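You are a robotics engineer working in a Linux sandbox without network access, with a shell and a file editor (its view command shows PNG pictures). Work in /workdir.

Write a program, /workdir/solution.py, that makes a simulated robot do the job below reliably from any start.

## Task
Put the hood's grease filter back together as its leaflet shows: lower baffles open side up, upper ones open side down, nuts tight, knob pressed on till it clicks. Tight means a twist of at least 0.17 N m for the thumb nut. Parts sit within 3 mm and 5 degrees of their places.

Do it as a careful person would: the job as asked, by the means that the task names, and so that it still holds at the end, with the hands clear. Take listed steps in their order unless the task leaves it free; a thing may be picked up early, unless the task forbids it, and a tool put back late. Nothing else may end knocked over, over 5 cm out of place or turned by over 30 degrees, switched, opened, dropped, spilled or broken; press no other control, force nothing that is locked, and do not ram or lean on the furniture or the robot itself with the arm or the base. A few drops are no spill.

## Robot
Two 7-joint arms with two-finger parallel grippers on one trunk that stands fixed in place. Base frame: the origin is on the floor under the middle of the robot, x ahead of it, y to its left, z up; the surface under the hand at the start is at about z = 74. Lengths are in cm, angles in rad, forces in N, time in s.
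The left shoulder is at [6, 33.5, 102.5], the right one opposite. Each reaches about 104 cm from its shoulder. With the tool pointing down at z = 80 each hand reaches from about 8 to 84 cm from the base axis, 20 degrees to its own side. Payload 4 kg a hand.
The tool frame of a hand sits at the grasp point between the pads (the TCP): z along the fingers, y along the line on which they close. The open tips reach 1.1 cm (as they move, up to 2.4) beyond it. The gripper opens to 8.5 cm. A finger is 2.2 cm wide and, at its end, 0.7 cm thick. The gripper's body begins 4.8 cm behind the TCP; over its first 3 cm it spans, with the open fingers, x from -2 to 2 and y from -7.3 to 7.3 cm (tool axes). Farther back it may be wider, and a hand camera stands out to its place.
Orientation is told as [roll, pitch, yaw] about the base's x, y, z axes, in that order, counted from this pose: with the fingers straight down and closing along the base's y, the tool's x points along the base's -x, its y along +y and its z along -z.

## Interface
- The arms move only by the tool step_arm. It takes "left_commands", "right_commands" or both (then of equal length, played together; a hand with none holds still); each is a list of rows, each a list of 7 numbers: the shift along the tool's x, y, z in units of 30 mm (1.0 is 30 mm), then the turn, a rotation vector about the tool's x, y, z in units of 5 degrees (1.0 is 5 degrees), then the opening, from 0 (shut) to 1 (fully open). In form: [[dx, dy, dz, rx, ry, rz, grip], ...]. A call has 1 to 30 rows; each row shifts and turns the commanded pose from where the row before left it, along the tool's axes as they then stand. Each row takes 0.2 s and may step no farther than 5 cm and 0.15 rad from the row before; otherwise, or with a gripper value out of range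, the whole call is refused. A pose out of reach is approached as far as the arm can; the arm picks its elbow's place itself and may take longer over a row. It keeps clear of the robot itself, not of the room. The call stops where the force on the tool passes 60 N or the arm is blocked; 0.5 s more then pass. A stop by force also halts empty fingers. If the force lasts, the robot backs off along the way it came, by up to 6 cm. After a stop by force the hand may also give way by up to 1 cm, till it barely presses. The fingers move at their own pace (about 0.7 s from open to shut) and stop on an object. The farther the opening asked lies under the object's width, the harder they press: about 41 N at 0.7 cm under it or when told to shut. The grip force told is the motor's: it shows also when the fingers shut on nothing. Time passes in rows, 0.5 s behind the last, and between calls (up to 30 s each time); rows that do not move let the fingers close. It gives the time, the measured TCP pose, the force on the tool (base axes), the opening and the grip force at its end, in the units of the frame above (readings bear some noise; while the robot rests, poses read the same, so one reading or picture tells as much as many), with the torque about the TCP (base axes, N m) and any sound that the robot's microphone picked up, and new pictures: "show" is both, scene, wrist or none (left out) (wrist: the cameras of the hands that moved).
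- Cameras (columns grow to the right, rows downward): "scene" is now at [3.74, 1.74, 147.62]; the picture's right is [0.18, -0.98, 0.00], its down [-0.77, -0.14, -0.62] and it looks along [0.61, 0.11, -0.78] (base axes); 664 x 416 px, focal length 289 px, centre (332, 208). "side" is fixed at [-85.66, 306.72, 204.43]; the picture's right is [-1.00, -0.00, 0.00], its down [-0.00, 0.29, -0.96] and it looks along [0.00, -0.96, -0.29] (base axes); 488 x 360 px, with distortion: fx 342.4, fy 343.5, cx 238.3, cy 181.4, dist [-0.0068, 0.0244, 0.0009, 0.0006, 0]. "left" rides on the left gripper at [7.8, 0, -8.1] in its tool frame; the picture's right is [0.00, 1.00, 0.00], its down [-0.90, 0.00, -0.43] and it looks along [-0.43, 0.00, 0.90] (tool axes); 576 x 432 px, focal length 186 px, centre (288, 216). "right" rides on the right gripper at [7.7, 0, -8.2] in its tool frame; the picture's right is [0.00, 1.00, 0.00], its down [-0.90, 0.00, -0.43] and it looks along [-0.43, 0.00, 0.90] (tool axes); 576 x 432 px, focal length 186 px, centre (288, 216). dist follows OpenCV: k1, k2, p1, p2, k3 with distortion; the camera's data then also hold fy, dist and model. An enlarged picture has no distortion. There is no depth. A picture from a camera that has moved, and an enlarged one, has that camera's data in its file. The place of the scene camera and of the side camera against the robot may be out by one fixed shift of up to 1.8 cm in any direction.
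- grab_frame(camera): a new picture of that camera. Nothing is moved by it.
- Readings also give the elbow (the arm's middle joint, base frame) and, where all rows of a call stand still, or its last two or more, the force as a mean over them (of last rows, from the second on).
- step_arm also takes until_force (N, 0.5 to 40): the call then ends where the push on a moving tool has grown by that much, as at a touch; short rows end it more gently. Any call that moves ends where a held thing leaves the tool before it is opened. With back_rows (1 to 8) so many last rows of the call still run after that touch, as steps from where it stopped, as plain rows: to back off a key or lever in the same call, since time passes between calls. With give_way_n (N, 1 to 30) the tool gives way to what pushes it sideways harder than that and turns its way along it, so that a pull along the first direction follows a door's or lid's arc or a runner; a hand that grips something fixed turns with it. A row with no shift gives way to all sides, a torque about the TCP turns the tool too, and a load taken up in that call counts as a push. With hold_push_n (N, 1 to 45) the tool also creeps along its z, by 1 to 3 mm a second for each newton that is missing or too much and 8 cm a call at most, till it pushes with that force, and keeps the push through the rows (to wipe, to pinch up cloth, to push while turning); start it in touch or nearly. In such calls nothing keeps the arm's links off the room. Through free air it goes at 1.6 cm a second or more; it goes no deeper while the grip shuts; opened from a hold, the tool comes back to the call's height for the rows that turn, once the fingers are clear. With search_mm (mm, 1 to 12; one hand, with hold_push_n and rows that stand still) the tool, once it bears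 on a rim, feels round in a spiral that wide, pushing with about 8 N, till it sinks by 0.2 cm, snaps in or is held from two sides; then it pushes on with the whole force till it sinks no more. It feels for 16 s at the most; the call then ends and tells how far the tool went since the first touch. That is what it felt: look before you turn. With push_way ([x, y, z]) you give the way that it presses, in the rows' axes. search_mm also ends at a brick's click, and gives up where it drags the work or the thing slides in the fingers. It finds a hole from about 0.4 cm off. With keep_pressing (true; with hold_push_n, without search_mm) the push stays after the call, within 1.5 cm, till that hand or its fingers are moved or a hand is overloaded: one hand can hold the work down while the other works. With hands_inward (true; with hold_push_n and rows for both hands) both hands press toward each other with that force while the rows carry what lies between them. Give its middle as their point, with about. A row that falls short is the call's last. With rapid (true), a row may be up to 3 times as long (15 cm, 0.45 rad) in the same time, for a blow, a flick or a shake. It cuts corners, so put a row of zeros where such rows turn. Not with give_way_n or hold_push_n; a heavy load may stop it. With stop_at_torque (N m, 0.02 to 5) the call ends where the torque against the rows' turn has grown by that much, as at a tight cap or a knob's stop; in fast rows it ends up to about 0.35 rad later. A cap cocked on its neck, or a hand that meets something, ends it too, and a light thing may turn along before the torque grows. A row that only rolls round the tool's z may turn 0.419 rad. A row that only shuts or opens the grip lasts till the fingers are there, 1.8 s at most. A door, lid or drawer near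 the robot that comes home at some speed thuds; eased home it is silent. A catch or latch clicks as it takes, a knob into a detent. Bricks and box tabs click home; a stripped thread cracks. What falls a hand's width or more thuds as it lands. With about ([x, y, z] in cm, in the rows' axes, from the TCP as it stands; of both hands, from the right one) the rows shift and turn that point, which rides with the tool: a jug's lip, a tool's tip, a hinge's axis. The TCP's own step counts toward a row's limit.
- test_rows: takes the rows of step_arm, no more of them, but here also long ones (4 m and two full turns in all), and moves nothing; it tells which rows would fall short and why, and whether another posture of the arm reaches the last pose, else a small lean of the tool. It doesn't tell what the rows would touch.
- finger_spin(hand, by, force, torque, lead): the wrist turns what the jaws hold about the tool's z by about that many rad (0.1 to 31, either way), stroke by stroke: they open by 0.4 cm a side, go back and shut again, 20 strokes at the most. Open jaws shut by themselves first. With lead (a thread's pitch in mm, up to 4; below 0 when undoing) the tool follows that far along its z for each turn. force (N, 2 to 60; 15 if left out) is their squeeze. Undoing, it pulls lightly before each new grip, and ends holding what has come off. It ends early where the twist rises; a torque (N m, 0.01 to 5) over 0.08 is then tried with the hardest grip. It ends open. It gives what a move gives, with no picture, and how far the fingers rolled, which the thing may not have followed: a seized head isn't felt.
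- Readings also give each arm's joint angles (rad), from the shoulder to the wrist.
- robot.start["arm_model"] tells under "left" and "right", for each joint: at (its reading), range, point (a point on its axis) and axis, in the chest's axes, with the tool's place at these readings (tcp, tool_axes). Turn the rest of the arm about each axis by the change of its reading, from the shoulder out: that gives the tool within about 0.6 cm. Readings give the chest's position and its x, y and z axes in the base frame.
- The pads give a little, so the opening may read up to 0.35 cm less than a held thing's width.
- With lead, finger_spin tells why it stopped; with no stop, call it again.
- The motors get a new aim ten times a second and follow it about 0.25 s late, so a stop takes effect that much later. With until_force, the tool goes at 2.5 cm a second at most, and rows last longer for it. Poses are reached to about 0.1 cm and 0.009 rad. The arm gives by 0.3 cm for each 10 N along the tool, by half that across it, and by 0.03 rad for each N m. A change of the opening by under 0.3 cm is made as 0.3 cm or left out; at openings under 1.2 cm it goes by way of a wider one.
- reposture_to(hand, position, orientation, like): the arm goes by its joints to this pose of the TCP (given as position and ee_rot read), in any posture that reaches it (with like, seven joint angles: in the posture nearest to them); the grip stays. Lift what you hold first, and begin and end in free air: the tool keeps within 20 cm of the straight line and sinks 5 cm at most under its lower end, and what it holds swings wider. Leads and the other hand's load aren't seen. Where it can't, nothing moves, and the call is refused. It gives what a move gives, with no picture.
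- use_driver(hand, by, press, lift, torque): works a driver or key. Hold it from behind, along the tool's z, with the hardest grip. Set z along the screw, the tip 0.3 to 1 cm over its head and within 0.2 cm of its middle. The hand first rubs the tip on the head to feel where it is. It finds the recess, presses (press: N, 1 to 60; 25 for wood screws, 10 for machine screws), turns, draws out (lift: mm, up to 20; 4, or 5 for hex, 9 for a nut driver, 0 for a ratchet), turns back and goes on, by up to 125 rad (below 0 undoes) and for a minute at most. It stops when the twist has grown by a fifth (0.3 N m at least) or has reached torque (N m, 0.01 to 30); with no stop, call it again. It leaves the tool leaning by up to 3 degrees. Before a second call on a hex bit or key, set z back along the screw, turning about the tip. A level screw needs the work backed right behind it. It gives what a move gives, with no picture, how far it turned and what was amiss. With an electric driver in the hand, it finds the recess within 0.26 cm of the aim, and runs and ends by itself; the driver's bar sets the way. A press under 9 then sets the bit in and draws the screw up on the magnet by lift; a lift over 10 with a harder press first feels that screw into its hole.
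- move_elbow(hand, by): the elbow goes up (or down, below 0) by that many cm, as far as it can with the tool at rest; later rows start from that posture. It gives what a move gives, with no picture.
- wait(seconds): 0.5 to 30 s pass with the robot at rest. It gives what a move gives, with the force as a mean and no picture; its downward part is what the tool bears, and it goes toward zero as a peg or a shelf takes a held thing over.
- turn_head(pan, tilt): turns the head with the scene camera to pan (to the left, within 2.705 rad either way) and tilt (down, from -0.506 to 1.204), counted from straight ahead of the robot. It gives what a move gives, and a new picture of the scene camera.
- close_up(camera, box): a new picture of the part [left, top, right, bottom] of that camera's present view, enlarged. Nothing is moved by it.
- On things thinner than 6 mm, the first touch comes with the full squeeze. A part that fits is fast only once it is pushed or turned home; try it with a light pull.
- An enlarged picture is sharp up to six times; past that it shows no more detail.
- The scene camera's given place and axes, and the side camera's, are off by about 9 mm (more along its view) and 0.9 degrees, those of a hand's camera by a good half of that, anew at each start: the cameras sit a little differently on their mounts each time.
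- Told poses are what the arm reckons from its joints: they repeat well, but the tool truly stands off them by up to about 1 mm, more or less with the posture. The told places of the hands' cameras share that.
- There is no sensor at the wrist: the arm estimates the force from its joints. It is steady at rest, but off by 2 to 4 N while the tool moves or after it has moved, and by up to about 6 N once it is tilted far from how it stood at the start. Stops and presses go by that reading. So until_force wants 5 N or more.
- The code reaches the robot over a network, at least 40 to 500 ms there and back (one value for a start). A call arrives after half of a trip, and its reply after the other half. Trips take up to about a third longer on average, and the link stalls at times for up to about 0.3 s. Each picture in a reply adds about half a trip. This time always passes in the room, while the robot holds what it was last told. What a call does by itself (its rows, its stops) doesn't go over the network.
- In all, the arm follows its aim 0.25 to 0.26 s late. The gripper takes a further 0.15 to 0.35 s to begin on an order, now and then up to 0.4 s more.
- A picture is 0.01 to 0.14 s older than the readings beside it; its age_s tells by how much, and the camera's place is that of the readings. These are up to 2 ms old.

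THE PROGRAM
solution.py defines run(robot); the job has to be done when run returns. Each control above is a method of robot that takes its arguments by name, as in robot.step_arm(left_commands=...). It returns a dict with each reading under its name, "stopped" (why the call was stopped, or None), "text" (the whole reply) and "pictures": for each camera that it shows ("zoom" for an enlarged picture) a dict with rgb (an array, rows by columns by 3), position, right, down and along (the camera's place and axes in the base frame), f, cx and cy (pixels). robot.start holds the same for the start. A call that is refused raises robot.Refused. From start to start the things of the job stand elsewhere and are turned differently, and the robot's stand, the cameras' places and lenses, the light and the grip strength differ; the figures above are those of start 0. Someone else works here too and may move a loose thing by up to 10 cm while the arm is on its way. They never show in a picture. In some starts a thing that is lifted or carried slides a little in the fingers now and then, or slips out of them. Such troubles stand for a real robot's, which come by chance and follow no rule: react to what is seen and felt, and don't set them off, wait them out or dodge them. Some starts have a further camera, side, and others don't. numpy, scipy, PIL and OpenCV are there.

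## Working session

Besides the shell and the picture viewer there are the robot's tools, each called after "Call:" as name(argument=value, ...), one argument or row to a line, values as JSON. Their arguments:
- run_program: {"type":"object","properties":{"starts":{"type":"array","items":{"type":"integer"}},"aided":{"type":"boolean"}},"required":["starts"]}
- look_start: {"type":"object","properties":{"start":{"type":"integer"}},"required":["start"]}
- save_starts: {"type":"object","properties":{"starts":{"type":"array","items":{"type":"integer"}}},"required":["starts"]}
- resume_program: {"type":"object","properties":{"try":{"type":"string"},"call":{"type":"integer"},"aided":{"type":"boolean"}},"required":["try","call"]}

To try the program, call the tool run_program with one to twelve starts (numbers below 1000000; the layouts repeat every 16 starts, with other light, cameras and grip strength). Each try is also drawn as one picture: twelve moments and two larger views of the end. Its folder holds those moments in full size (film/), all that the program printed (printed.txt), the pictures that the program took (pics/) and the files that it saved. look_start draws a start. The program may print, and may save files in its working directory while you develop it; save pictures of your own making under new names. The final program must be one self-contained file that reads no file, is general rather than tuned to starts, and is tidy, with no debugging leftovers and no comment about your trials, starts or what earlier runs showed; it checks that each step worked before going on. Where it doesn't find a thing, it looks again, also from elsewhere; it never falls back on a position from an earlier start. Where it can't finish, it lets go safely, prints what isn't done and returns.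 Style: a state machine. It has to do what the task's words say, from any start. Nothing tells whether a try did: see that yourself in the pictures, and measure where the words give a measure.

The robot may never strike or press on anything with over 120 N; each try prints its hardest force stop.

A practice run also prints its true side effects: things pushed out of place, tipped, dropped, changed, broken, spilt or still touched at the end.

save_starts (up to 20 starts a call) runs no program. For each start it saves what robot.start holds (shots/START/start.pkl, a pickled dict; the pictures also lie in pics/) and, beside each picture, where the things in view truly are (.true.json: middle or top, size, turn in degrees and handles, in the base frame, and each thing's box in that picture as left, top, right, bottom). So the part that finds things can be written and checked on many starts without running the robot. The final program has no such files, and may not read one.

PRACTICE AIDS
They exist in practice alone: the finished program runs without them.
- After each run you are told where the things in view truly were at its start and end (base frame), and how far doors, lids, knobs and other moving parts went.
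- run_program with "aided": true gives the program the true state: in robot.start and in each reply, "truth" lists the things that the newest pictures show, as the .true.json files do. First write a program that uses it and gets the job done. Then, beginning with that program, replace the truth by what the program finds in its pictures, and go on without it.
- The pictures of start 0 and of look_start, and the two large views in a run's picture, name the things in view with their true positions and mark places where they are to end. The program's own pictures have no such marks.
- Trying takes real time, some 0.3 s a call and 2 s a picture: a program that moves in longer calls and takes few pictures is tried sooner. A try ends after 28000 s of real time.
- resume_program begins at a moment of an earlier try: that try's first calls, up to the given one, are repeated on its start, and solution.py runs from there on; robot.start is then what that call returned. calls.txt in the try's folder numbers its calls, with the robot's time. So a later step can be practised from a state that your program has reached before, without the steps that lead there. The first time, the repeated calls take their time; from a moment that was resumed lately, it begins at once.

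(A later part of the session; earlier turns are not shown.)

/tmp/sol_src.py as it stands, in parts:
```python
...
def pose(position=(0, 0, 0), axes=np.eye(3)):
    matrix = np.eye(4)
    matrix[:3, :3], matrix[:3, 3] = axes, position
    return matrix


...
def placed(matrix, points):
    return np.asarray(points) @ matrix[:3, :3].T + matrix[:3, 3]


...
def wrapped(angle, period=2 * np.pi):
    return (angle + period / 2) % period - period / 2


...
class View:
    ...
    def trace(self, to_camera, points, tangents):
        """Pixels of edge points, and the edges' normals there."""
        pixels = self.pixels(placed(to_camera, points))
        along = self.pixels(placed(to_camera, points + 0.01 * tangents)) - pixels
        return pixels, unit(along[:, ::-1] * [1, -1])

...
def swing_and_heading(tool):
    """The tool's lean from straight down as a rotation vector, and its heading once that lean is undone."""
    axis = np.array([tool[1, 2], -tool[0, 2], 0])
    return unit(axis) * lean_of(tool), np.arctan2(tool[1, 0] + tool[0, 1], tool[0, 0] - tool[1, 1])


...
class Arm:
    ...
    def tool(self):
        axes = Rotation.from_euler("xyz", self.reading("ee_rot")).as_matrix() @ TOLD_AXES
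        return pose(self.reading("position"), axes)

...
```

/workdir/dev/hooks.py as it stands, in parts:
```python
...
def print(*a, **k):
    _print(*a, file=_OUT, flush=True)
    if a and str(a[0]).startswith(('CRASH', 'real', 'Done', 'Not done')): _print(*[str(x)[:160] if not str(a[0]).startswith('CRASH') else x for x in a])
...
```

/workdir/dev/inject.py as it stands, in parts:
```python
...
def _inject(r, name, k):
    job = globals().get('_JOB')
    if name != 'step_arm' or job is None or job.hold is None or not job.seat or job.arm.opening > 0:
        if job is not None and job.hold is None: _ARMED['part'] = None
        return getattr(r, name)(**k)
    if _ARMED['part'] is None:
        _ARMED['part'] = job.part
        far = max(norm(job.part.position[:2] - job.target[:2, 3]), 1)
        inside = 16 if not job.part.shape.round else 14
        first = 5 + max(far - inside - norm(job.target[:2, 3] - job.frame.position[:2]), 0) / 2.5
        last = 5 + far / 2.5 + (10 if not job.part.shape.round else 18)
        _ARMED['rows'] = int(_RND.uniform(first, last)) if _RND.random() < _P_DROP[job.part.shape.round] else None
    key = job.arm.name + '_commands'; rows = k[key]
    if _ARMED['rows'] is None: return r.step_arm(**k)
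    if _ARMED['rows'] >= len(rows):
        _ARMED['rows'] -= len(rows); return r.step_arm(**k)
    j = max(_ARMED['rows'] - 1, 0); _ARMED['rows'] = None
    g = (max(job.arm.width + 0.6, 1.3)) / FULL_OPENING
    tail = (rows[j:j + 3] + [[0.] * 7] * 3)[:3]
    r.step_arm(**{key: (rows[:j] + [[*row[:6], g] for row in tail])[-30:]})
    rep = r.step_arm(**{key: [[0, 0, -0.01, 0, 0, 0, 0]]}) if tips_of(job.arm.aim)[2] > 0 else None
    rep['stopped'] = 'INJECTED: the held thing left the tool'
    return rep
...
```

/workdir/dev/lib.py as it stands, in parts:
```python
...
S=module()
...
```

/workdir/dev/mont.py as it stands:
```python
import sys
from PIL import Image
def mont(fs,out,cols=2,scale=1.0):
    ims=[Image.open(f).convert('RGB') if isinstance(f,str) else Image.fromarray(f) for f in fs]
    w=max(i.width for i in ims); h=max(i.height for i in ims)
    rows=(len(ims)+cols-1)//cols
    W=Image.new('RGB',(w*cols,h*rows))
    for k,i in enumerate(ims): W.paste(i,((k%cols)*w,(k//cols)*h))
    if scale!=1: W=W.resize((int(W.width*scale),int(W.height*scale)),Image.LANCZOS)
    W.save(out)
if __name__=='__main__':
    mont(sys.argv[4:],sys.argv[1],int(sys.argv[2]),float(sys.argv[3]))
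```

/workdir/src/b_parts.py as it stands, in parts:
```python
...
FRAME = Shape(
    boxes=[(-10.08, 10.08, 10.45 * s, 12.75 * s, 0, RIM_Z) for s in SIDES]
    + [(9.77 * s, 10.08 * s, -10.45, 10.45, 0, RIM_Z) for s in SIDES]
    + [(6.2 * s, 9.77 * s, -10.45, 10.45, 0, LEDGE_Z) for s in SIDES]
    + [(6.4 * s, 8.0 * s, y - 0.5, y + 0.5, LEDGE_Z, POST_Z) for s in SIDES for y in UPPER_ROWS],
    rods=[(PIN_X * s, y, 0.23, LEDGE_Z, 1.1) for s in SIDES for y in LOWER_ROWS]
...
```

```bash
cd /workdir; sed -i "s/    if name != 'step_arm' or job is None or job.hold is None/    if name != 'step_arm' or job is None or job.arm.name + '_commands' not in k or job.hold is None/" dev/inject.py; cat > dev/ev.sh <<'EOF'
#!/bin/bash
# ev.sh RUN : troubles, hunts and odd grips
grep -n "^Trouble\|^fallen\|^grip\|^state \(rake\|turn_over\|finish\)" /workdir/runs/$1/trace.txt | awk '/:grip/{ if (show || $0 !~ / 0.0 \[.*\] 0.0$/) print; show=0; next} {print; show=1}' | sed 's/the held thing left the tool.*/SLIP/; s/stopped in row [0-9]* //; s/ cpu.*//; s/Trouble: /T: /; s/  */ /g' | cut -c1-${W:-150}
EOF
chmod +x dev/ev.sh; for s in 12 9; do echo == $s; dev/ev.sh 020_start$s; done
```

```text
== 12
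197:T: (left hand): SLIP
243:fallen#0 v37 LOWER from [60.4 -7. 75.8] -> LOWER g=315 mid [61.2 -2.5 77.6] tilt 3 | truth ([61.2, -2.5, 77.5], 3)
246:grip lower baffle right 0 3.0 0.06 [ 55.2 -25. 75.2] 0.0
356:T: (left hand): SLIP
405:grip lower baffle left 0 3.0 0.0 [60.4 -2.7 75.6] 0.0
443:grip lower baffle left 0 3.0 0.3 [60.4 1.5 75.7] 0.0
489:T: INJECTED: SLIP
528:fallen#1 v95 LOWER from [60.4 5.7 75.8] -> LOWER g=140 mid [60.4 5.8 76.2] tilt 1 | truth ([60.4, 5.7, 76.2], 0)
538:grip upper baffle right 0 3.0 0.0 [60.4 7.9 76.2] 0.0
615:T: INJECTED: SLIP
648:fallen#2 v125 UPPER from [60.3 -0.5 75.8] -> UPPER g=351 mid [60.4 -0.6 76.9] tilt 0 | truth ([60.4, -0.5, 76.8], 180)
662:grip upper baffle right 0 3.0 0.0 [60.3 -4.8 76.2] 0.0
704:fallen#3 v138 BAR from [83.2 25.8 75.6] -> None g=-46 mid [83.2 25.8 75.6] tilt 0 | truth ([56.2, 31.5, 75.6], 0)
705:T: the clamp bar is not to be made out
750:fallen#4 v147 BAR from [60.4 1.5 75.6] -> None g=-20 mid [60.4 1.5 75.6] tilt 0 | truth ([42.7, -22.5, 74.4], 0)
751:T: the clamp bar is not to be made out
796:fallen#5 v156 BAR from [83.2 21.6 75.6] -> None g=-81 mid [83.2 21.6 75.6] tilt 0 | truth ([56.2, 31.5, 75.6], 0)
797:T: the clamp bar is not to be made out
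832:grip clamp bar left 0 1.78 0.0 [69.2 1.5 77.4] 0.0
847:T: INJECTED: SLIP
891:fallen#6 v173 BAR from [83.2 19.6 75.6] -> BAR g=149 mid [64.8 11.9 77.8] tilt 9 | truth ([64.8, 11.9, 77.9], 0)
894:grip clamp bar left 0.5 1.78 0.15 [60.2 31.4 75.2] 0.0
1021:T: INJECTED: SLIP
1058:grip thumb nut right 0.0 2.47 0.0 [69.2 -9.9 78.3] 0.0
1107:T: INJECTED: SLIP
1143:fallen#7 v220 NUT from [54.1 10.8 77.9] -> NUT g=87 mid [54.1 10.6 77.3] tilt 16 | truth ([54.1, 10.6, 77.3], 16)
1146:state rake
1150:T: the thumb nut could not be gripped where it lay
1180:fallen#8 v229 NUT from [57.1 10.7 77.9] -> NUT g=53 mid [57. 10.5 77.3] tilt 16 | truth ([57.0, 10.6, 77.3], 16)
1183:grip thumb nut left 0.94 2.47 0.28 [43.5 10.3 74. ] 0.0
1226:T: INJECTED: SLIP
1257:fallen#9 v243 NUT from [58.8 5.9 78.6] -> NUT g=65 mid [58.6 5.8 78.1] tilt 0 | truth ([58.6, 5.8, 78.1], 0)
1260:grip thumb nut left 0.0 2.47 0.01 [43.6 -6.2 74. ] 0.0
1335:T: INJECTED: SLIP
1376:fallen#10 v266 NUT from [ 51.5 -10. 79.4] -> NUT g=94 mid [51.6 -9.9 79.7] tilt 0 | truth ([51.6, -10.0, 79.6], 0)
1411:fallen#11 v274 NUT from [ 52. -10. 81.4] -> None g=-81 mid [ 52. -10. 81.4] tilt 0 | truth ([51.6, -10.0, 79.5], 0)
1412:T: the thumb nut is not to be made out
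1444:grip thumb nut left 0.0 2.47 0.0 [51.6 13.3 78.3] 0.0
1504:T: INJECTED: SLIP
1540:grip knob right 0.0 2.3 0.0 [60.5 -9.9 77.3] 0.0
1563:T: INJECTED: SLIP
1569:T: (right hand): SLIP
1596:grip knob right 0.0 2.3 0.0 [60.5 -9.9 77.4] 0.0
1615:T: INJECTED: SLIP
1652:fallen#12 v324 KNOB from [ 60.5 -10. 79.4] -> KNOB g=147 mid [60.4 -9.9 78.8] tilt 0 | truth None
1687:state finish
== 9
177:grip thumb nut right 0.26 2.47 1.25 [40.4 -5.6 74. ] 0.0
207:T: (right hand): the arm was blocked (upper arm on something outside); the commanded pose is now the measured one
211:T: (right hand): the arm was blocked (upper arm on something outside); the commanded pose is now the measured one
278:grip lower baffle left 1.7 0.15 0.0 [62. -1.9 75.7] 0.0
321:T: (left hand): SLIP
371:grip lower baffle left 1.5 0.15 0.0 [62.1 14.9 75.6] 0.0
445:T: (left hand): SLIP
494:grip lower baffle left 0 3.0 0.0 [62.1 6.5 75.6] 0.0
502:T: (left hand): SLIP
547:grip lower baffle left 0 3.0 0.0 [62.1 6.5 75.6] 0.0
787:T: the right arm fell short of its aim
815:grip clamp bar left 0 1.78 0.0 [53.2 6.6 77.4] 0.0
825:T: INJECTED: SLIP
858:grip clamp bar left 0 1.78 0.17 [53.3 6.6 77.4] 0.0
909:T: (right hand): SLIP
936:fallen#0 v184 NUT from [58.5 -2.4 77.6] -> NUT g=64 mid [58.4 -2.5 76.9] tilt 7 | truth ([58.4, -2.5, 76.9], 7)
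939:grip thumb nut left 1.2 2.47 0.12 [46.4 -2.6 74. ] 0.0
1056:T: INJECTED: SLIP
1082:fallen#1 v208 NUT from [53.2 -3.6 79.9] -> NUT g=95 mid [53.2 -3.7 79.5] tilt 90 | truth ([53.2, -3.6, 79.6], 90)
1085:grip thumb nut left 1.2 2.47 1.57 [47.3 -1.4 74. ] 0.0
1248:state finish
```

```bash
cd /workdir; sed -n 177,214p runs/020_start9/trace.txt | sed 's/ F=\[[^]]*\]//; s/ g=[0-9.]*//; s/step_a //' | cut -c1-200; echo; sed -n 779,790p runs/020_start9/trace.txt | sed 's/ F=\[[^]]*\]//; s/ g=[0-9.]*//; s/step_a //' | cut -c1-330
```

```text
grip thumb nut right 0.26 2.47 1.25 [40.4 -5.6 74. ] 0.0
  [136] t=280.3 l n=4  p=[44.02, -9.88, 88.26] r=[0.002, 0.152, 3.136] w=4.99 ey=12.9 J=[0.9, 0.7, -0.1, 1.4, 0.2, 1.0, -1.0] 
  [137] t=281.2 l n=1  p=[44.02, -9.87, 88.22] r=[0.0, 0.152, 3.138] w=4.99 ey=12.79 J=[0.9, 0.7, -0.1, 1.4, 0.2, 1.0, -1.0] 
  [138] t=282.6 l n=2  p=[44.36, -9.85, 88.19] r=[0.003, -0.002, 3.138] w=4.99 ey=13.31 J=[0.8, 0.8, -0.2, 1.2, 0.1, 1.1, -0.9] 
  [139] t=286.4 l n=14  p=[45.93, 37.01, 101.31] r=[0.0, 0.0, -3.138] w=4.99 ey=35.19 J=[-0.2, 0.3, -0.1, 1.7, 0.0, 1.2, 0.1] 
  [140] t=288.4 r n=4  p=[45.94, -28.28, 96.63] r=[-0.004, 0.271, 3.14] w=3.81 ey=-30.99 J=[0.4, 0.1, 0.3, 2.0, -0.0, 0.7, -0.1] 
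  [141] t=290.9 r n=4  p=[45.96, -17.03, 90.09] r=[-0.002, 0.633, -3.138] w=3.81 ey=-16.79 J=[1.4, 0.4, 1.0, 2.4, 0.3, -0.0, -0.8] 
  [142] t=294.5 r n=8  p=[46.3, -5.7, 78.71] r=[0.0, 0.991, -3.135] w=3.81 ey=4.39 J=[1.6, 1.1, 0.7, 2.3, -0.7, -0.6, -0.7] 
    fit#45 v29 NUT q=1.00 at [52.33, -5.626, 75.075, 0.01, -1.267, 0.012] d=[0.009, 0.001, 0.128, 0.004, -0.013, -0.0]
  [144] t=296.5 r n=3  p=[48.34, -5.65, 77.22] r=[0.0, 1.005, -3.128] w=3.81 ey=5.21 J=[1.5, 1.1, 0.7, 2.3, -0.6, -0.6, -0.7] 
  [145] t=298.1 r n=4 {'until_force': 9} p=[49.89, -5.62, 76.28] r=[0.0, 1.005, -3.128] w=3.81 ey=5.48 J=[1.5, 1.2, 0.7, 2.2, -0.6, -0.6, -0.7] 
  [146] t=299.5 r n=1  p=[49.9, -5.64, 76.26] r=[0.0, 1.005, -3.128] w=2.4 ey=5.5 J=[1.5, 1.2, 0.7, 2.2, -0.6, -0.6, -0.7] 
  [147] t=301.2 r n=5  p=[49.88, -5.67, 81.71] r=[0.0, 1.003, -3.128] w=2.4 ey=2.71 J=[1.5, 1.0, 0.7, 2.3, -0.6, -0.6, -0.6] 
  [148] t=302.4 r n=2  p=[48.17, -5.64, 82.28] r=[-0.007, 0.777, -3.136] w=2.4 ey=-2.79 J=[1.4, 0.8, 0.7, 2.2, -0.5, -0.3, -0.5] 
  [149] t=305.1 r move_e n=0 {'by': 15} p=[48.17, -5.66, 82.25] r=[-0.007, 0.779, -3.138] w=2.4 ey=-9.9 J=[1.1, 0.7, 0.2, 2.2, -1.1, -0.6, 0.2] right hand out of reach, approached as far as the arm ca
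  [150] t=307.4 r n=3  p=[45.67, -5.57, 82.84] r=[-0.002, 0.429, -3.136] w=2.4 ey=-17.7 J=[0.8, 0.6, -0.0, 2.1, -2.2, -0.4, 1.4] 
  [151] t=308.9 r n=3  p=[43.24, -5.6, 83.11] r=[-0.005, 0.084, -3.138] w=2.4 ey=-26.29 J=[0.3, 0.7, -0.6, 1.8, -2.6, -0.8, 2.0] 
  [152] t=310.7 r n=5  p=[40.93, -5.57, 83.15] r=[0.002, -0.264, 3.14] w=2.4 ey=-28.72 J=[0.2, 0.8, -0.7, 1.6, -2.8, -1.1, 2.2] 
  [153] t=312.4 r move_e n=0 {'by': 15} p=[40.92, -5.58, 83.16] r=[0.002, -0.262, 3.14] w=2.4 ey=-23.8 J=[0.3, 0.8, -0.4, 1.6, -3.0, -1.1, 2.4] right hand out of reach, approached as far as the arm ca
state set_down
    fit#46 v30 NUT q=1.00 at [40.429, -5.634, 80.411, -0.002, 0.011, -0.001] d=[-0.025, -0.049, -0.061, -0.0, 0.011, 0.0]
  [155] t=319.7 r n=27 {'until_force': 7} p=[40.85, -5.55, 76.76] r=[0.0, -0.253, 3.14] w=2.4 ey=-27.69 J=[0.2, 1.0, -0.7, 1.6, -2.7, -1.0, 2.1] stopped in row 27 (right hand): the force on the tool c
  [156] t=321.0 r n=1  p=[40.85, -5.55, 76.76] r=[0.0, -0.253, 3.14] w=2.91 ey=-27.69 J=[0.2, 1.0, -0.7, 1.6, -2.7, -1.0, 2.1] 
  [157] t=322.4 r n=3  p=[41.65, -5.58, 79.66] r=[0.0, -0.253, 3.14] w=2.91 ey=-28.58 J=[0.2, 0.9, -0.7, 1.6, -2.7, -1.0, 2.2] 
state choose
state draw_frame
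  [158] t=324.0 r n=4  p=[42.74, -5.6, 84.02] r=[0.0, -0.253, 3.14] w=2.91 ey=-29.29 J=[0.1, 0.9, -0.7, 1.5, -2.7, -1.2, 2.2] 
  [159] t=325.0 r n=1  p=[42.7, -5.64, 85.85] r=[0.0, -0.253, 3.14] w=2.91 ey=-29.6 J=[0.1, 0.8, -0.8, 1.5, -2.7, -1.2, 2.2] 
  [160] t=326.4 r n=3  p=[42.13, -5.55, 85.9] r=[0.0, -0.002, 3.138] w=2.91 ey=-28.63 J=[0.2, 0.7, -0.7, 1.7, -2.6, -0.9, 2.0] 
  [161] t=329.4 r n=11  p=[45.56, -33.12, 99.69] r=[0.002, 0.009, -3.138] w=2.91 ey=-48.6 J=[-0.8, 0.5, -1.2, 1.7, -2.6, -1.3, 2.6] the right upper arm leant on something, up to 37 N | stops so far: 1
Trouble: stopped in row 11 (right hand): the arm was blocked (upper arm on something outside); the commanded pose is now the measured one
state recover
  [162] t=330.7 r n=2  p=[45.52, -33.18, 99.69] r=[0.004, 0.009, -3.138] w=2.91 ey=-48.6 J=[-0.8, 0.5, -1.2, 1.7, -2.6, -1.3, 2.6] the right upper arm leant on something, up to 9 N | stops so far: 1
  [163] t=333.0 r n=4  p=[45.49, -32.65, 103.16] r=[0.014, 0.021, -3.124] w=2.91 ey=-47.51 J=[-0.8, 0.5, -1.3, 1.6, -2.7, -1.4, 2.7] the right upper arm leant on something, up to 58 N | hardest press 
Trouble: stopped in row 4 (right hand): the arm was blocked (upper arm on something outside); the commanded pose is now the measured one
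state recover
  [164] t=334.1 r n=2  p=[45.49, -32.64, 103.16] r=[0.014, 0.021, -3.124] w=2.91 ey=-47.51 J=[-0.8, 0.5, -1.3, 1.6, -2.7, -1.4, 2.7] hardest press of base, trunk or arm so far: 58 N | stops so far: 2
  [165] t=335.7 r n=4  p=[45.29, -32.46, 107.92] r=[0.023, 0.028, -3.124] w=2.91 ey=-48.81 J=[-0.9, 0.5, -1.4, 1.5, -2.6, -1.5, 2.6] the right upper arm leant on something, up to 26 N | hardest press 

    fit#224 v150 FRAME q=0.80 at [62.037, 6.498, 75.172, -0.001, 0.001, -0.006] d=[0.046, -0.012, -0.028, -0.001, 0.001, 0.002]
    fit#225 v151 BAR q=0.97 at [70.863, 6.384, 77.434, 0.0, -0.005, 1.561] d=[-0.067, -0.014, 0.042, -0.004, -0.004, -0.004]
stray 0.14 0.971830985915493
state choose
state examine
  [554] t=1033.2 r n=4  p=[70.74, 4.16, 88.21] r=[-0.002, 0.353, -1.578] w=2.32 ey=-20.39 J=[0.3, 1.2, -0.2, 0.5, -0.1, 1.4, 1.2] hardest press of base, trunk or arm so far: 58 N | stops so far: 2
  [555] t=1034.2 r n=1  p=[70.73, 4.16, 88.18] r=[-0.002, 0.353, -1.578] w=2.32 ey=-20.39 J=[0.3, 1.2, -0.2, 0.5, -0.1, 1.4, 1.2] hardest press of base, trunk or arm so far: 58 N | stops so far: 2
  [556] t=1035.6 r n=3  p=[70.67, 4.49, 88.35] r=[0.007, 0.197, -1.576] w=2.32 ey=-15.7 J=[0.4, 1.3, -0.1, 0.0, -0.1, 1.7, 1.1] right hand out of reach, approached as far as the arm can: row 2 (row 2: joint 4 at its end (1 is at the shoulder); short by 0.3 cm and 0.087 rad) | hardest press of base, trunk or arm so far: 58 N | st
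Trouble: the right arm fell short of its aim
state recover
  [557] t=1036.8 r n=2  p=[70.66, 4.44, 88.31] r=[0.005, 0.197, -1.576] w=2.32 ey=-15.68 J=[0.4, 1.3, -0.1, 0.0, -0.1, 1.7, 1.1] hardest press of base, trunk or arm so far: 58 N | stops so far: 2
  [558] t=1039.0 r n=4  p=[70.41, 3.8, 91.17] r=[0.012, 0.197, -1.576] w=2.32 ey=-16.0 J=[0.4, 1.3, 0.0, 0.0, -0.2, 1.7, 1.1] right hand out of reach, approached as far as the arm can: row 3 (row 3: joint 4 at its end (1 is at the shoulder); short by 1.5 cm and 0.0 rad) | hardest press of base, trunk or arm so far: 58 N | stops 
```

```bash
cd /workdir; grep -n "^loose" runs/020_start12/trace.txt | sed -n 4,8p | sed "s/('thumb n[^)]*), //g" | cut -c1-300; sed -n 625,645p runs/020_start12/trace.txt | grep "fit#" | cut -c1-120
```

```text
522:loose [('upper b', [70.0, -27.5, 75.2]), ('upper b', [70.0, -21.7, 75.2]), ('upper b', [70.0, -33.4, 75.2]), ('upper b', [70.0, -15.9, 75.2]), ('clamp b', [56.3, 31.5, 75.2]), ('clamp b', [42.8, -22.5, 74.0]), ('clamp b', [83.2, 21.2, 75.2]), ('knob', [41.5, 15.8, 74.0])]
642:loose [('upper b', [70.0, -33.4, 75.2]), ('clamp b', [56.3, 31.5, 75.2]), ('clamp b', [42.8, -22.5, 74.0]), ('clamp b', [83.2, 25.8, 75.2]), ('knob', [41.5, 15.8, 74.0])]
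731:loose [('clamp b', [42.7, -22.6, 74.0]), ('clamp b', [56.3, 31.5, 75.2]), ('clamp b', [83.2, 25.3, 75.2]), ('knob', [41.5, 15.8, 74.0])]
777:loose [('clamp b', [56.3, 31.5, 75.2]), ('clamp b', [42.7, -22.5, 74.0]), ('clamp b', [83.2, 21.6, 75.2]), ('knob', [41.5, 15.5, 74.0])]
818:loose [('clamp b', [56.3, 31.5, 75.2]), ('clamp b', [42.8, -22.6, 74.0]), ('knob', [41.5, 15.8, 74.0])]
    fit#217 v121 UPPER q=0.98 at [70.033, -33.358, 75.207, -0.001, -0.0, 0.002] d=[0.033, -0.108, 0.007, -0.001, -0.0, 0
    fit#218 v121 LOWER q=0.81 at [70.223, -33.439, 75.21, -0.001, -0.0, -0.001] d=[0.223, -0.189, 0.01, -0.001, -0.0, -0
    fit#219 v124 BAR q=0.97 at [56.341, 31.487, 75.163, -0.001, 0.0, 1.571] d=[-0.009, -0.091, -0.037, -0.001, 0.001, 0.
    fit#220 v122 BAR q=0.99 at [42.766, -22.536, 73.987, -0.0, 0.0, -1.566] d=[-0.231, -0.476, -0.013, -0.0, 0.0, -0.03]
    fit#221 v123 BAR q=0.42 at [83.249, 25.834, 75.214, -0.0, 0.0, 1.569] d=[-0.416, -0.014, 0.014, -0.0, 0.0, 0.034]
    fit#222 v123 BAR q=0.23 at [83.555, 26.328, 74.014, -0.0, -0.0, 1.569] d=[0.088, -0.302, 0.014, -0.0, 0.0, 0.034]
    fit#223 v123 BAR q=0.44 at [83.477, 25.871, 74.254, 0.092, 0.101, 1.565] d=[-0.369, -0.293, 0.1, -0.027, 0.005, 0.03
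    fit#224 v123 BAR q=0.44 at [83.371, 25.944, 74.459, 0.21, 0.222, 1.555] d=[-0.298, -0.228, 0.14, -0.024, 0.006, 0.02
    fit#225 v123 BAR q=0.41 at [83.327, 25.967, 74.593, 0.314, 0.329, 1.532] d=[-0.275, -0.241, 0.133, -0.039, 0.005, 0.
```

```bash
cd /workdir; grep -l "leant" runs/0{19,20}*/trace.txt; cat > dev/joints.py <<'EOF'
import sys,glob,re,numpy as np
np.set_printoptions(precision=1,suppress=True,linewidth=200)
for f in sorted(sum((glob.glob(f'/workdir/runs/{a}/trace.txt') for a in sys.argv[1:]),[])):
    R=[]; fy=None
    for i,l in enumerate(open(f)):
        m=re.match(r'\s+\[\d+\] t=\S+ (\w) .* ey=(\S+) J=(\[.*?\])',l)
        if m: R.append((m[1]=='r',float(m[2]),*eval(m[3]),i+1))
        m=re.match(r'\s+fit#\d+ \S+ FRAME q=\S+ at (\[.*?\])',l)
        if m: fy=eval(m[1])[1]
    R=np.array(R); r=R[R[:,0]==1]; k=r[:,1].argmin()
    print(f.split('/')[-2],'room %.1f at line %d'%(r[k,1]-(fy-54.5),r[k,-1]),'ey',r[k,1],'j5',R[:,6].min(),R[:,6].max(),'j6min',R[:,7].min(),'flipped calls',(R[:,7]<0).sum(), 'j3',R[:,4].min(),R[:,4].max())
EOF
python3 dev/joints.py '019*' '020*'; grep -n "^loose" runs/020_start12/trace.txt | sed -n 12,15p | cut -c1-200
```

```text
runs/020_start9/trace.txt
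019_start0 room 7.8 at line 540 ey -45.21 j5 -0.7 0.9 j6min -0.1 flipped calls 4 j3 -1.0 0.9
019_start10 room 11.4 at line 667 ey -42.7 j5 -0.9 1.2 j6min 0.2 flipped calls 0 j3 -1.0 1.0
019_start11 room 13.0 at line 382 ey -40.32 j5 -0.9 0.9 j6min 0.2 flipped calls 0 j3 -1.0 1.0
019_start13 room 5.9 at line 593 ey -46.81 j5 -0.8 0.9 j6min 0.2 flipped calls 0 j3 -1.0 1.0
019_start15 room 11.4 at line 543 ey -41.81 j5 -0.7 1.3 j6min 0.1 flipped calls 0 j3 -1.0 0.9
019_start2 room 11.3 at line 561 ey -36.8 j5 -0.7 1.1 j6min 0.2 flipped calls 0 j3 -1.0 1.0
019_start3 room 9.3 at line 538 ey -43.59 j5 -0.8 0.9 j6min 0.2 flipped calls 0 j3 -1.0 0.9
019_start4 room 12.1 at line 526 ey -36.11 j5 -0.7 0.9 j6min 0.3 flipped calls 0 j3 -1.0 1.0
019_start6 room 2.9 at line 479 ey -50.0 j5 -0.8 0.9 j6min 0.2 flipped calls 0 j3 -1.0 0.9
019_start7 room 16.2 at line 128 ey -41.58 j5 -0.7 0.8 j6min 0.2 flipped calls 0 j3 -0.9 1.0
019_start8 room 18.7 at line 540 ey -36.6 j5 -0.9 1.2 j6min 0.2 flipped calls 0 j3 -0.8 0.9
020_start1 room 0.6 at line 800 ey -53.0 j5 -1.4 0.7 j6min 0.1 flipped calls 0 j3 -0.8 1.0
020_start11 room 13.2 at line 475 ey -40.01 j5 -2.0 0.8 j6min 0.2 flipped calls 0 j3 -0.8 0.4
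020_start12 room 9.6 at line 280 ey -43.52 j5 -0.8 0.8 j6min 0.1 flipped calls 0 j3 -0.9 1.0
020_start14 room 13.5 at line 3 ey -39.41 j5 -1.5 0.3 j6min 0.2 flipped calls 0 j3 -0.6 0.7
020_start2 room 5.3 at line 787 ey -43.3 j5 -1.3 1.0 j6min 0.1 flipped calls 0 j3 -0.8 0.9
020_start5 room 13.8 at line 537 ey -39.2 j5 -1.4 0.6 j6min 0.2 flipped calls 0 j3 -1.0 1.0
020_start7 room 16.2 at line 123 ey -41.88 j5 -1.5 0.7 j6min 0.2 flipped calls 0 j3 -0.7 1.0
020_start9 room -0.8 at line 216 ey -48.92 j5 -3.0 0.8 j6min -1.6 flipped calls 31 j3 -1.4 1.0
1168:loose [('thumb n', [37.0, -9.5, 74.0]), ('thumb n', [43.2, 0.8, 74.0]), ('knob', [41.5, 15.8, 74.0])]
1245:loose [('thumb n', [43.8, 10.0, 74.0]), ('thumb n', [43.0, 0.5, 74.0]), ('knob', [41.2, 15.8, 74.0])]
1359:loose [('clamp b', [83.3, 26.8, 75.2]), ('thumb n', [51.5, -15.2, 75.2]), ('thumb n', [49.0, -16.0, 75.2]), ('thumb n', [43.8, 10.0, 74.0]), ('knob', [41.5, 15.8, 74.0])]
1435:loose [('clamp b', [83.3, 25.3, 75.2]), ('thumb n', [43.8, 10.0, 74.0]), ('knob', [41.5, 15.8, 74.0])]
```

```bash
cd /workdir; f() { sed -n "$(($2-6)),$(($2+2))p" runs/$1/trace.txt | sed 's/ F=\[[^]]*\]//; s/ g=[0-9.]*//; s/step_a //; s/ w=[0-9.]*//; s/ t=[0-9.]*//' | cut -c1-150; echo; }; f 019_start6 479; f 020_start1 800; f 019_start13 593; f 020_start2 787
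```

```text
state pick_up
grip clamp bar right 0.2 1.78 0.0 [69.3  2.  77.4] 0.0
  [355] r n=8  p=[47.73, -23.53, 87.96] r=[0.021, 0.031, 2.286] ey=-27.02 J=[0.3, 0.5, 0.1, 1.8, -0.0, 0.8, -1.1] 
  [356] r n=8  p=[49.33, -25.91, 86.81] r=[-0.093, -0.004, 3.103] ey=-33.9 J=[-0.0, 0.5, -0.2, 1.8, -0.0, 0.8, -0.1] 
  [357] r n=9  p=[51.08, -28.52, 85.42] r=[-0.157, 0.18, -2.283] ey=-43.11 J=[-0.4, 0.6, -0.5, 1.8, 0.1, 0.8, 0.8] 
  [358] r move_e n=0 {'by': 15} p=[51.06, -28.54, 85.45] r=[-0.157, 0.18, -2.284] ey=-41.7 J=[-0.3, 0.6, -0.4, 1.8, -0.0, 0.8, 0.9] right hand out of 
  [359] r n=10  p=[52.45, -30.62, 82.29] r=[0.003, 0.349, -1.562] ey=-50.0 J=[-0.6, 0.8, -0.7, 1.7, 0.1, 0.8, 1.6] 
  [360] r move_e n=0 {'by': 15} p=[52.44, -30.62, 82.3] r=[0.004, 0.348, -1.562] ey=-41.71 J=[-0.3, 0.7, -0.2, 1.7, -0.3, 0.8, 2.0] right hand out of 
    fit#124 v110 BAR q=1.00 at [52.345, -28.231, 75.257, 0.0, -0.0, 1.577] d=[-0.017, 0.033, 0.046, -0.0, 0.001, 0.0]

  [603] r n=7  p=[40.85, -7.91, 82.68] r=[-0.004, 0.967, -1.581] ey=-42.51 J=[-0.3, 0.9, -0.4, 2.2, -1.4, 0.7, 2.9] 
  [604] r move_e n=0 {'by': 15} p=[40.87, -7.92, 82.69] r=[-0.004, 0.965, -1.581] ey=-39.9 J=[-0.2, 0.8, -0.3, 2.2, -1.4, 0.8, 2.9] right hand out of 
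state set_down
    fit#285 v169 NUT q=0.98 at [40.96, -7.154, 80.329, -0.263, 0.27, 1.548] d=[-0.103, -0.09, -0.113, 0.001, -0.005, -0.0]
  [606] r n=26 {'until_force': 7} p=[40.87, -7.71, 76.63] r=[0.0, 0.966, -1.578] ey=-51.41 J=[-0.5, 1.2, -0.7, 2.2, -1.4, 0.4, 3.1] stopped in row 26 
  [607] r n=1  p=[40.87, -7.71, 76.63] r=[0.0, 0.966, -1.576] ey=-51.41 J=[-0.5, 1.2, -0.7, 2.2, -1.4, 0.4, 3.1] 
  [608] r n=3  p=[40.87, -10.2, 78.32] r=[0.002, 0.965, -1.578] ey=-53.0 J=[-0.5, 1.1, -0.7, 2.2, -1.2, 0.4, 2.9] 
state choose
state examine

state pick_up
grip clamp bar right 0.2 1.78 0.0 [69.4  1.8 77.4] 0.0
  [435] r n=8  p=[51.08, -23.23, 87.95] r=[0.024, 0.031, 2.285] ey=-23.1 J=[0.5, 0.6, 0.4, 1.7, -0.2, 0.9, -0.9] 
  [436] r n=8  p=[52.88, -25.6, 86.77] r=[-0.091, -0.004, 3.098] ey=-30.4 J=[0.1, 0.6, 0.1, 1.7, -0.2, 0.9, -0.0] 
  [437] r n=9  p=[54.97, -28.26, 85.4] r=[-0.154, 0.182, -2.288] ey=-38.9 J=[-0.2, 0.7, -0.2, 1.6, -0.1, 0.9, 1.0] 
  [438] r move_e n=0 {'by': 15} p=[54.95, -28.28, 85.39] r=[-0.154, 0.182, -2.291] ey=-38.9 J=[-0.2, 0.7, -0.2, 1.6, -0.1, 0.9, 1.0] right hand out of
  [439] r n=10  p=[56.46, -30.45, 82.39] r=[0.0, 0.345, -1.571] ey=-46.81 J=[-0.5, 0.8, -0.5, 1.6, 0.0, 0.8, 1.7] 
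  [440] r move_e n=0 {'by': 15} p=[56.46, -30.42, 82.36] r=[0.0, 0.345, -1.571] ey=-40.29 J=[-0.2, 0.8, -0.1, 1.6, -0.3, 0.9, 1.9] right hand out of r
    fit#204 v130 BAR q=1.00 at [56.509, -27.905, 75.256, -0.0, 0.001, 1.574] d=[0.068, 0.012, -0.001, 0.0, 0.0, -0.001]

    fit#282 v150 BAR q=0.90 at [56.478, -23.482, 75.279, 0.0, 0.001, 1.575] d=[0.157, 0.028, 0.079, 0.001, 0.0, -0.003]
state judge
state pick_up
grip clamp bar right 0.2 1.78 0.0 [67.2  6.  77.4] 0.0
  [540] r n=8  p=[50.88, -18.91, 87.99] r=[0.023, 0.028, 2.281] ey=-26.6 J=[0.3, 0.6, -0.0, 1.7, 0.1, 0.9, -1.2] 
  [541] r n=8  p=[52.74, -21.23, 86.76] r=[-0.091, -0.003, 3.089] ey=-34.11 J=[-0.0, 0.6, -0.3, 1.7, 0.1, 0.9, -0.4] 
  [542] r n=9  p=[54.72, -23.84, 85.4] r=[-0.157, 0.173, -2.297] ey=-43.3 J=[-0.3, 0.7, -0.6, 1.6, 0.2, 0.9, 0.6] 
  [543] r move_e n=0 {'by': 15} p=[54.72, -23.86, 85.4] r=[-0.157, 0.173, -2.298] ey=-34.5 J=[-0.0, 0.6, -0.1, 1.6, -0.2, 0.9, 0.9] right hand out of 
  [544] r n=10  p=[56.35, -25.86, 82.38] r=[-0.005, 0.352, -1.574] ey=-42.19 J=[-0.3, 0.8, -0.4, 1.6, -0.1, 0.8, 1.7] 
```

```bash
cd /workdir/dev; cat > x3.py <<'EOF'
from lib import *
import glob,re
rows=[]
for f in sorted(glob.glob('/workdir/runs/019*/trace.txt')+glob.glob('/workdir/runs/020*/trace.txt')):
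    for l in open(f):
        m=re.match(r'\s+\[\d+\] t=\S+ (\w) step_a n=(\d+) .*p=(\[.*?\]) r=(\[.*?\]) .* ey=(\S+) J=(\[.*?\])',l)
        if not m or int(m[2])<6: continue
        J=eval(m[6])
        if J[5]<0: continue
        side=1 if m[1]=='l' else -1
        T=S.pose(eval(m[3]),Rot.from_euler('xyz',eval(m[4])).as_matrix()@np.diag([-1.,1,-1]))
        sh=np.array([6,33.5*side,102.5]); w=S.placed(T,[0,0,-31]); b=np.arctan2(T[1,3]-sh[1],T[0,3]-sh[0])
        roll=S.wrapped(S.swing_and_heading(T)[1]-b); n=side*np.array([-np.sin(b),np.cos(b),0])
        rows.append((side,side*float(m[5]),side*w[1],-side*roll,-n@T[:3,2],np.linalg.norm(w-sh)))
R=np.array(rows)
for side in (1,-1):
    A=R[(R[:,0]==side)&(R[:,2]>15)]; X=np.c_[np.ones(len(A)),A[:,2:5]]; c=np.linalg.lstsq(X,A[:,1],rcond=None)[0]; e=A[:,1]-X@c
    print(side,len(A),c,e.std(),e.max())
    k=np.argsort(-A[:,1])[:8]; print(np.c_[A[k],(X@c)[k]])
EOF
python3 x3.py
```

```text
1 1250 [18.259  0.369  2.544 13.152] 3.418617242242055 13.755784940266167
[[ 1.    55.91  34.7    0.938  0.662 34.107 42.154]
 [ 1.    49.41  34.695  0.94   0.662 33.134 42.145]
 [ 1.    48.3   56.122  0.046  0.298 53.092 42.99 ]
 [ 1.    47.4   29.331  1.174  0.475 51.459 38.308]
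 [ 1.    47.31  25.968  0.715  0.478 36.154 35.942]
 [ 1.    47.1   39.051  1.566  0.202 51.537 39.295]
 [ 1.    47.02  54.079  0.362  0.168 55.376 41.326]
 [ 1.    46.99  60.653  0.208  0.507 63.72  47.824]]
-1 909 [20.216  0.351  2.073 18.792] 3.1572717911201353 8.329662150796857
[[-1.    51.41  33.21   0.927  0.658 35.654 46.146]
 [-1.    50.    41.221  1.517  0.341 47.925 44.231]
 [-1.    46.81  40.934  1.51   0.338 51.802 44.046]
 [-1.    46.11  29.201  1.217  0.322 41.414 39.027]
 [-1.    45.21  41.674  1.518  0.348 51.635 44.521]
 [-1.    45.12  27.459  1.188  0.318 42.066 38.289]
 [-1.    43.59  35.422  1.342  0.332 37.449 41.66 ]
 [-1.    43.52  32.791  1.424  0.202 48.837 38.462]]
```

```bash
cd /workdir; ls; ls src dev runs; wc -l src/*.py
```

```text
dev
old
pics
runs
shots
solution.py
src
start0
summ.py
dev:
base0.py
base1.py
build.py
cal010.pkl
e1.py
ed1.py
ed2.py
ev.sh
falls.py
flip.py
geo.py
geo_cams.pkl
hooks.py
inject.py
joints.py
lib.py
meas.py
mont.py
mounts.py
notes.py
shares.py
show.py
stats.py
sub.py
t1.py
t2.py
t3.py
t4.py
t5.py
t6.py
t7.py
t8.py
t9.py
tr.sh
truth.py
vis0.py
w1.py
w10.py
w2.py
w3.py
w4.py
w5.py
w6.py
w7.py
w8.py
w9.py
x1.py
x2.py
x3.py

runs:
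002_start3
003_start3
004_start3
005_start3
006_start3
007_start3
008_start3
009_start3
010_start0
010_start10
010_start11
010_start2
010_start4
010_start6
010_start7
010_start8
011_start3
012_start3
013_start0
013_start8
014_start1
014_start12
014_start14
014_start26
014_start5
014_start9
015_start0
015_start11
015_start2
015_start3
015_start4
015_start6
015_start7
015_start8
016_start1
016_start3
016_start4
016_start7
017_start1
017_start2
017_start4
017_start9
018_start1
018_start2
018_start3
018_start4
018_start7
018_start9
019_start0
019_start10
019_start11
019_start13
019_start15
019_start2
019_start3
019_start4
019_start6
019_start7
019_start8
020_start1
020_start11
020_start12
020_start14
020_start2
020_start5
020_start7
020_start9

src:
a_geometry.py
b_parts.py
c_vision.py
d_survey.py
d_whunt.py
e_arm.py
f_grips.py
g_job.py
  191 src/a_geometry.py
   83 src/b_parts.py
  172 src/c_vision.py
  208 src/d_survey.py
  128 src/d_whunt.py
  257 src/e_arm.py
  123 src/f_grips.py
  632 src/g_job.py
 1794 total
```

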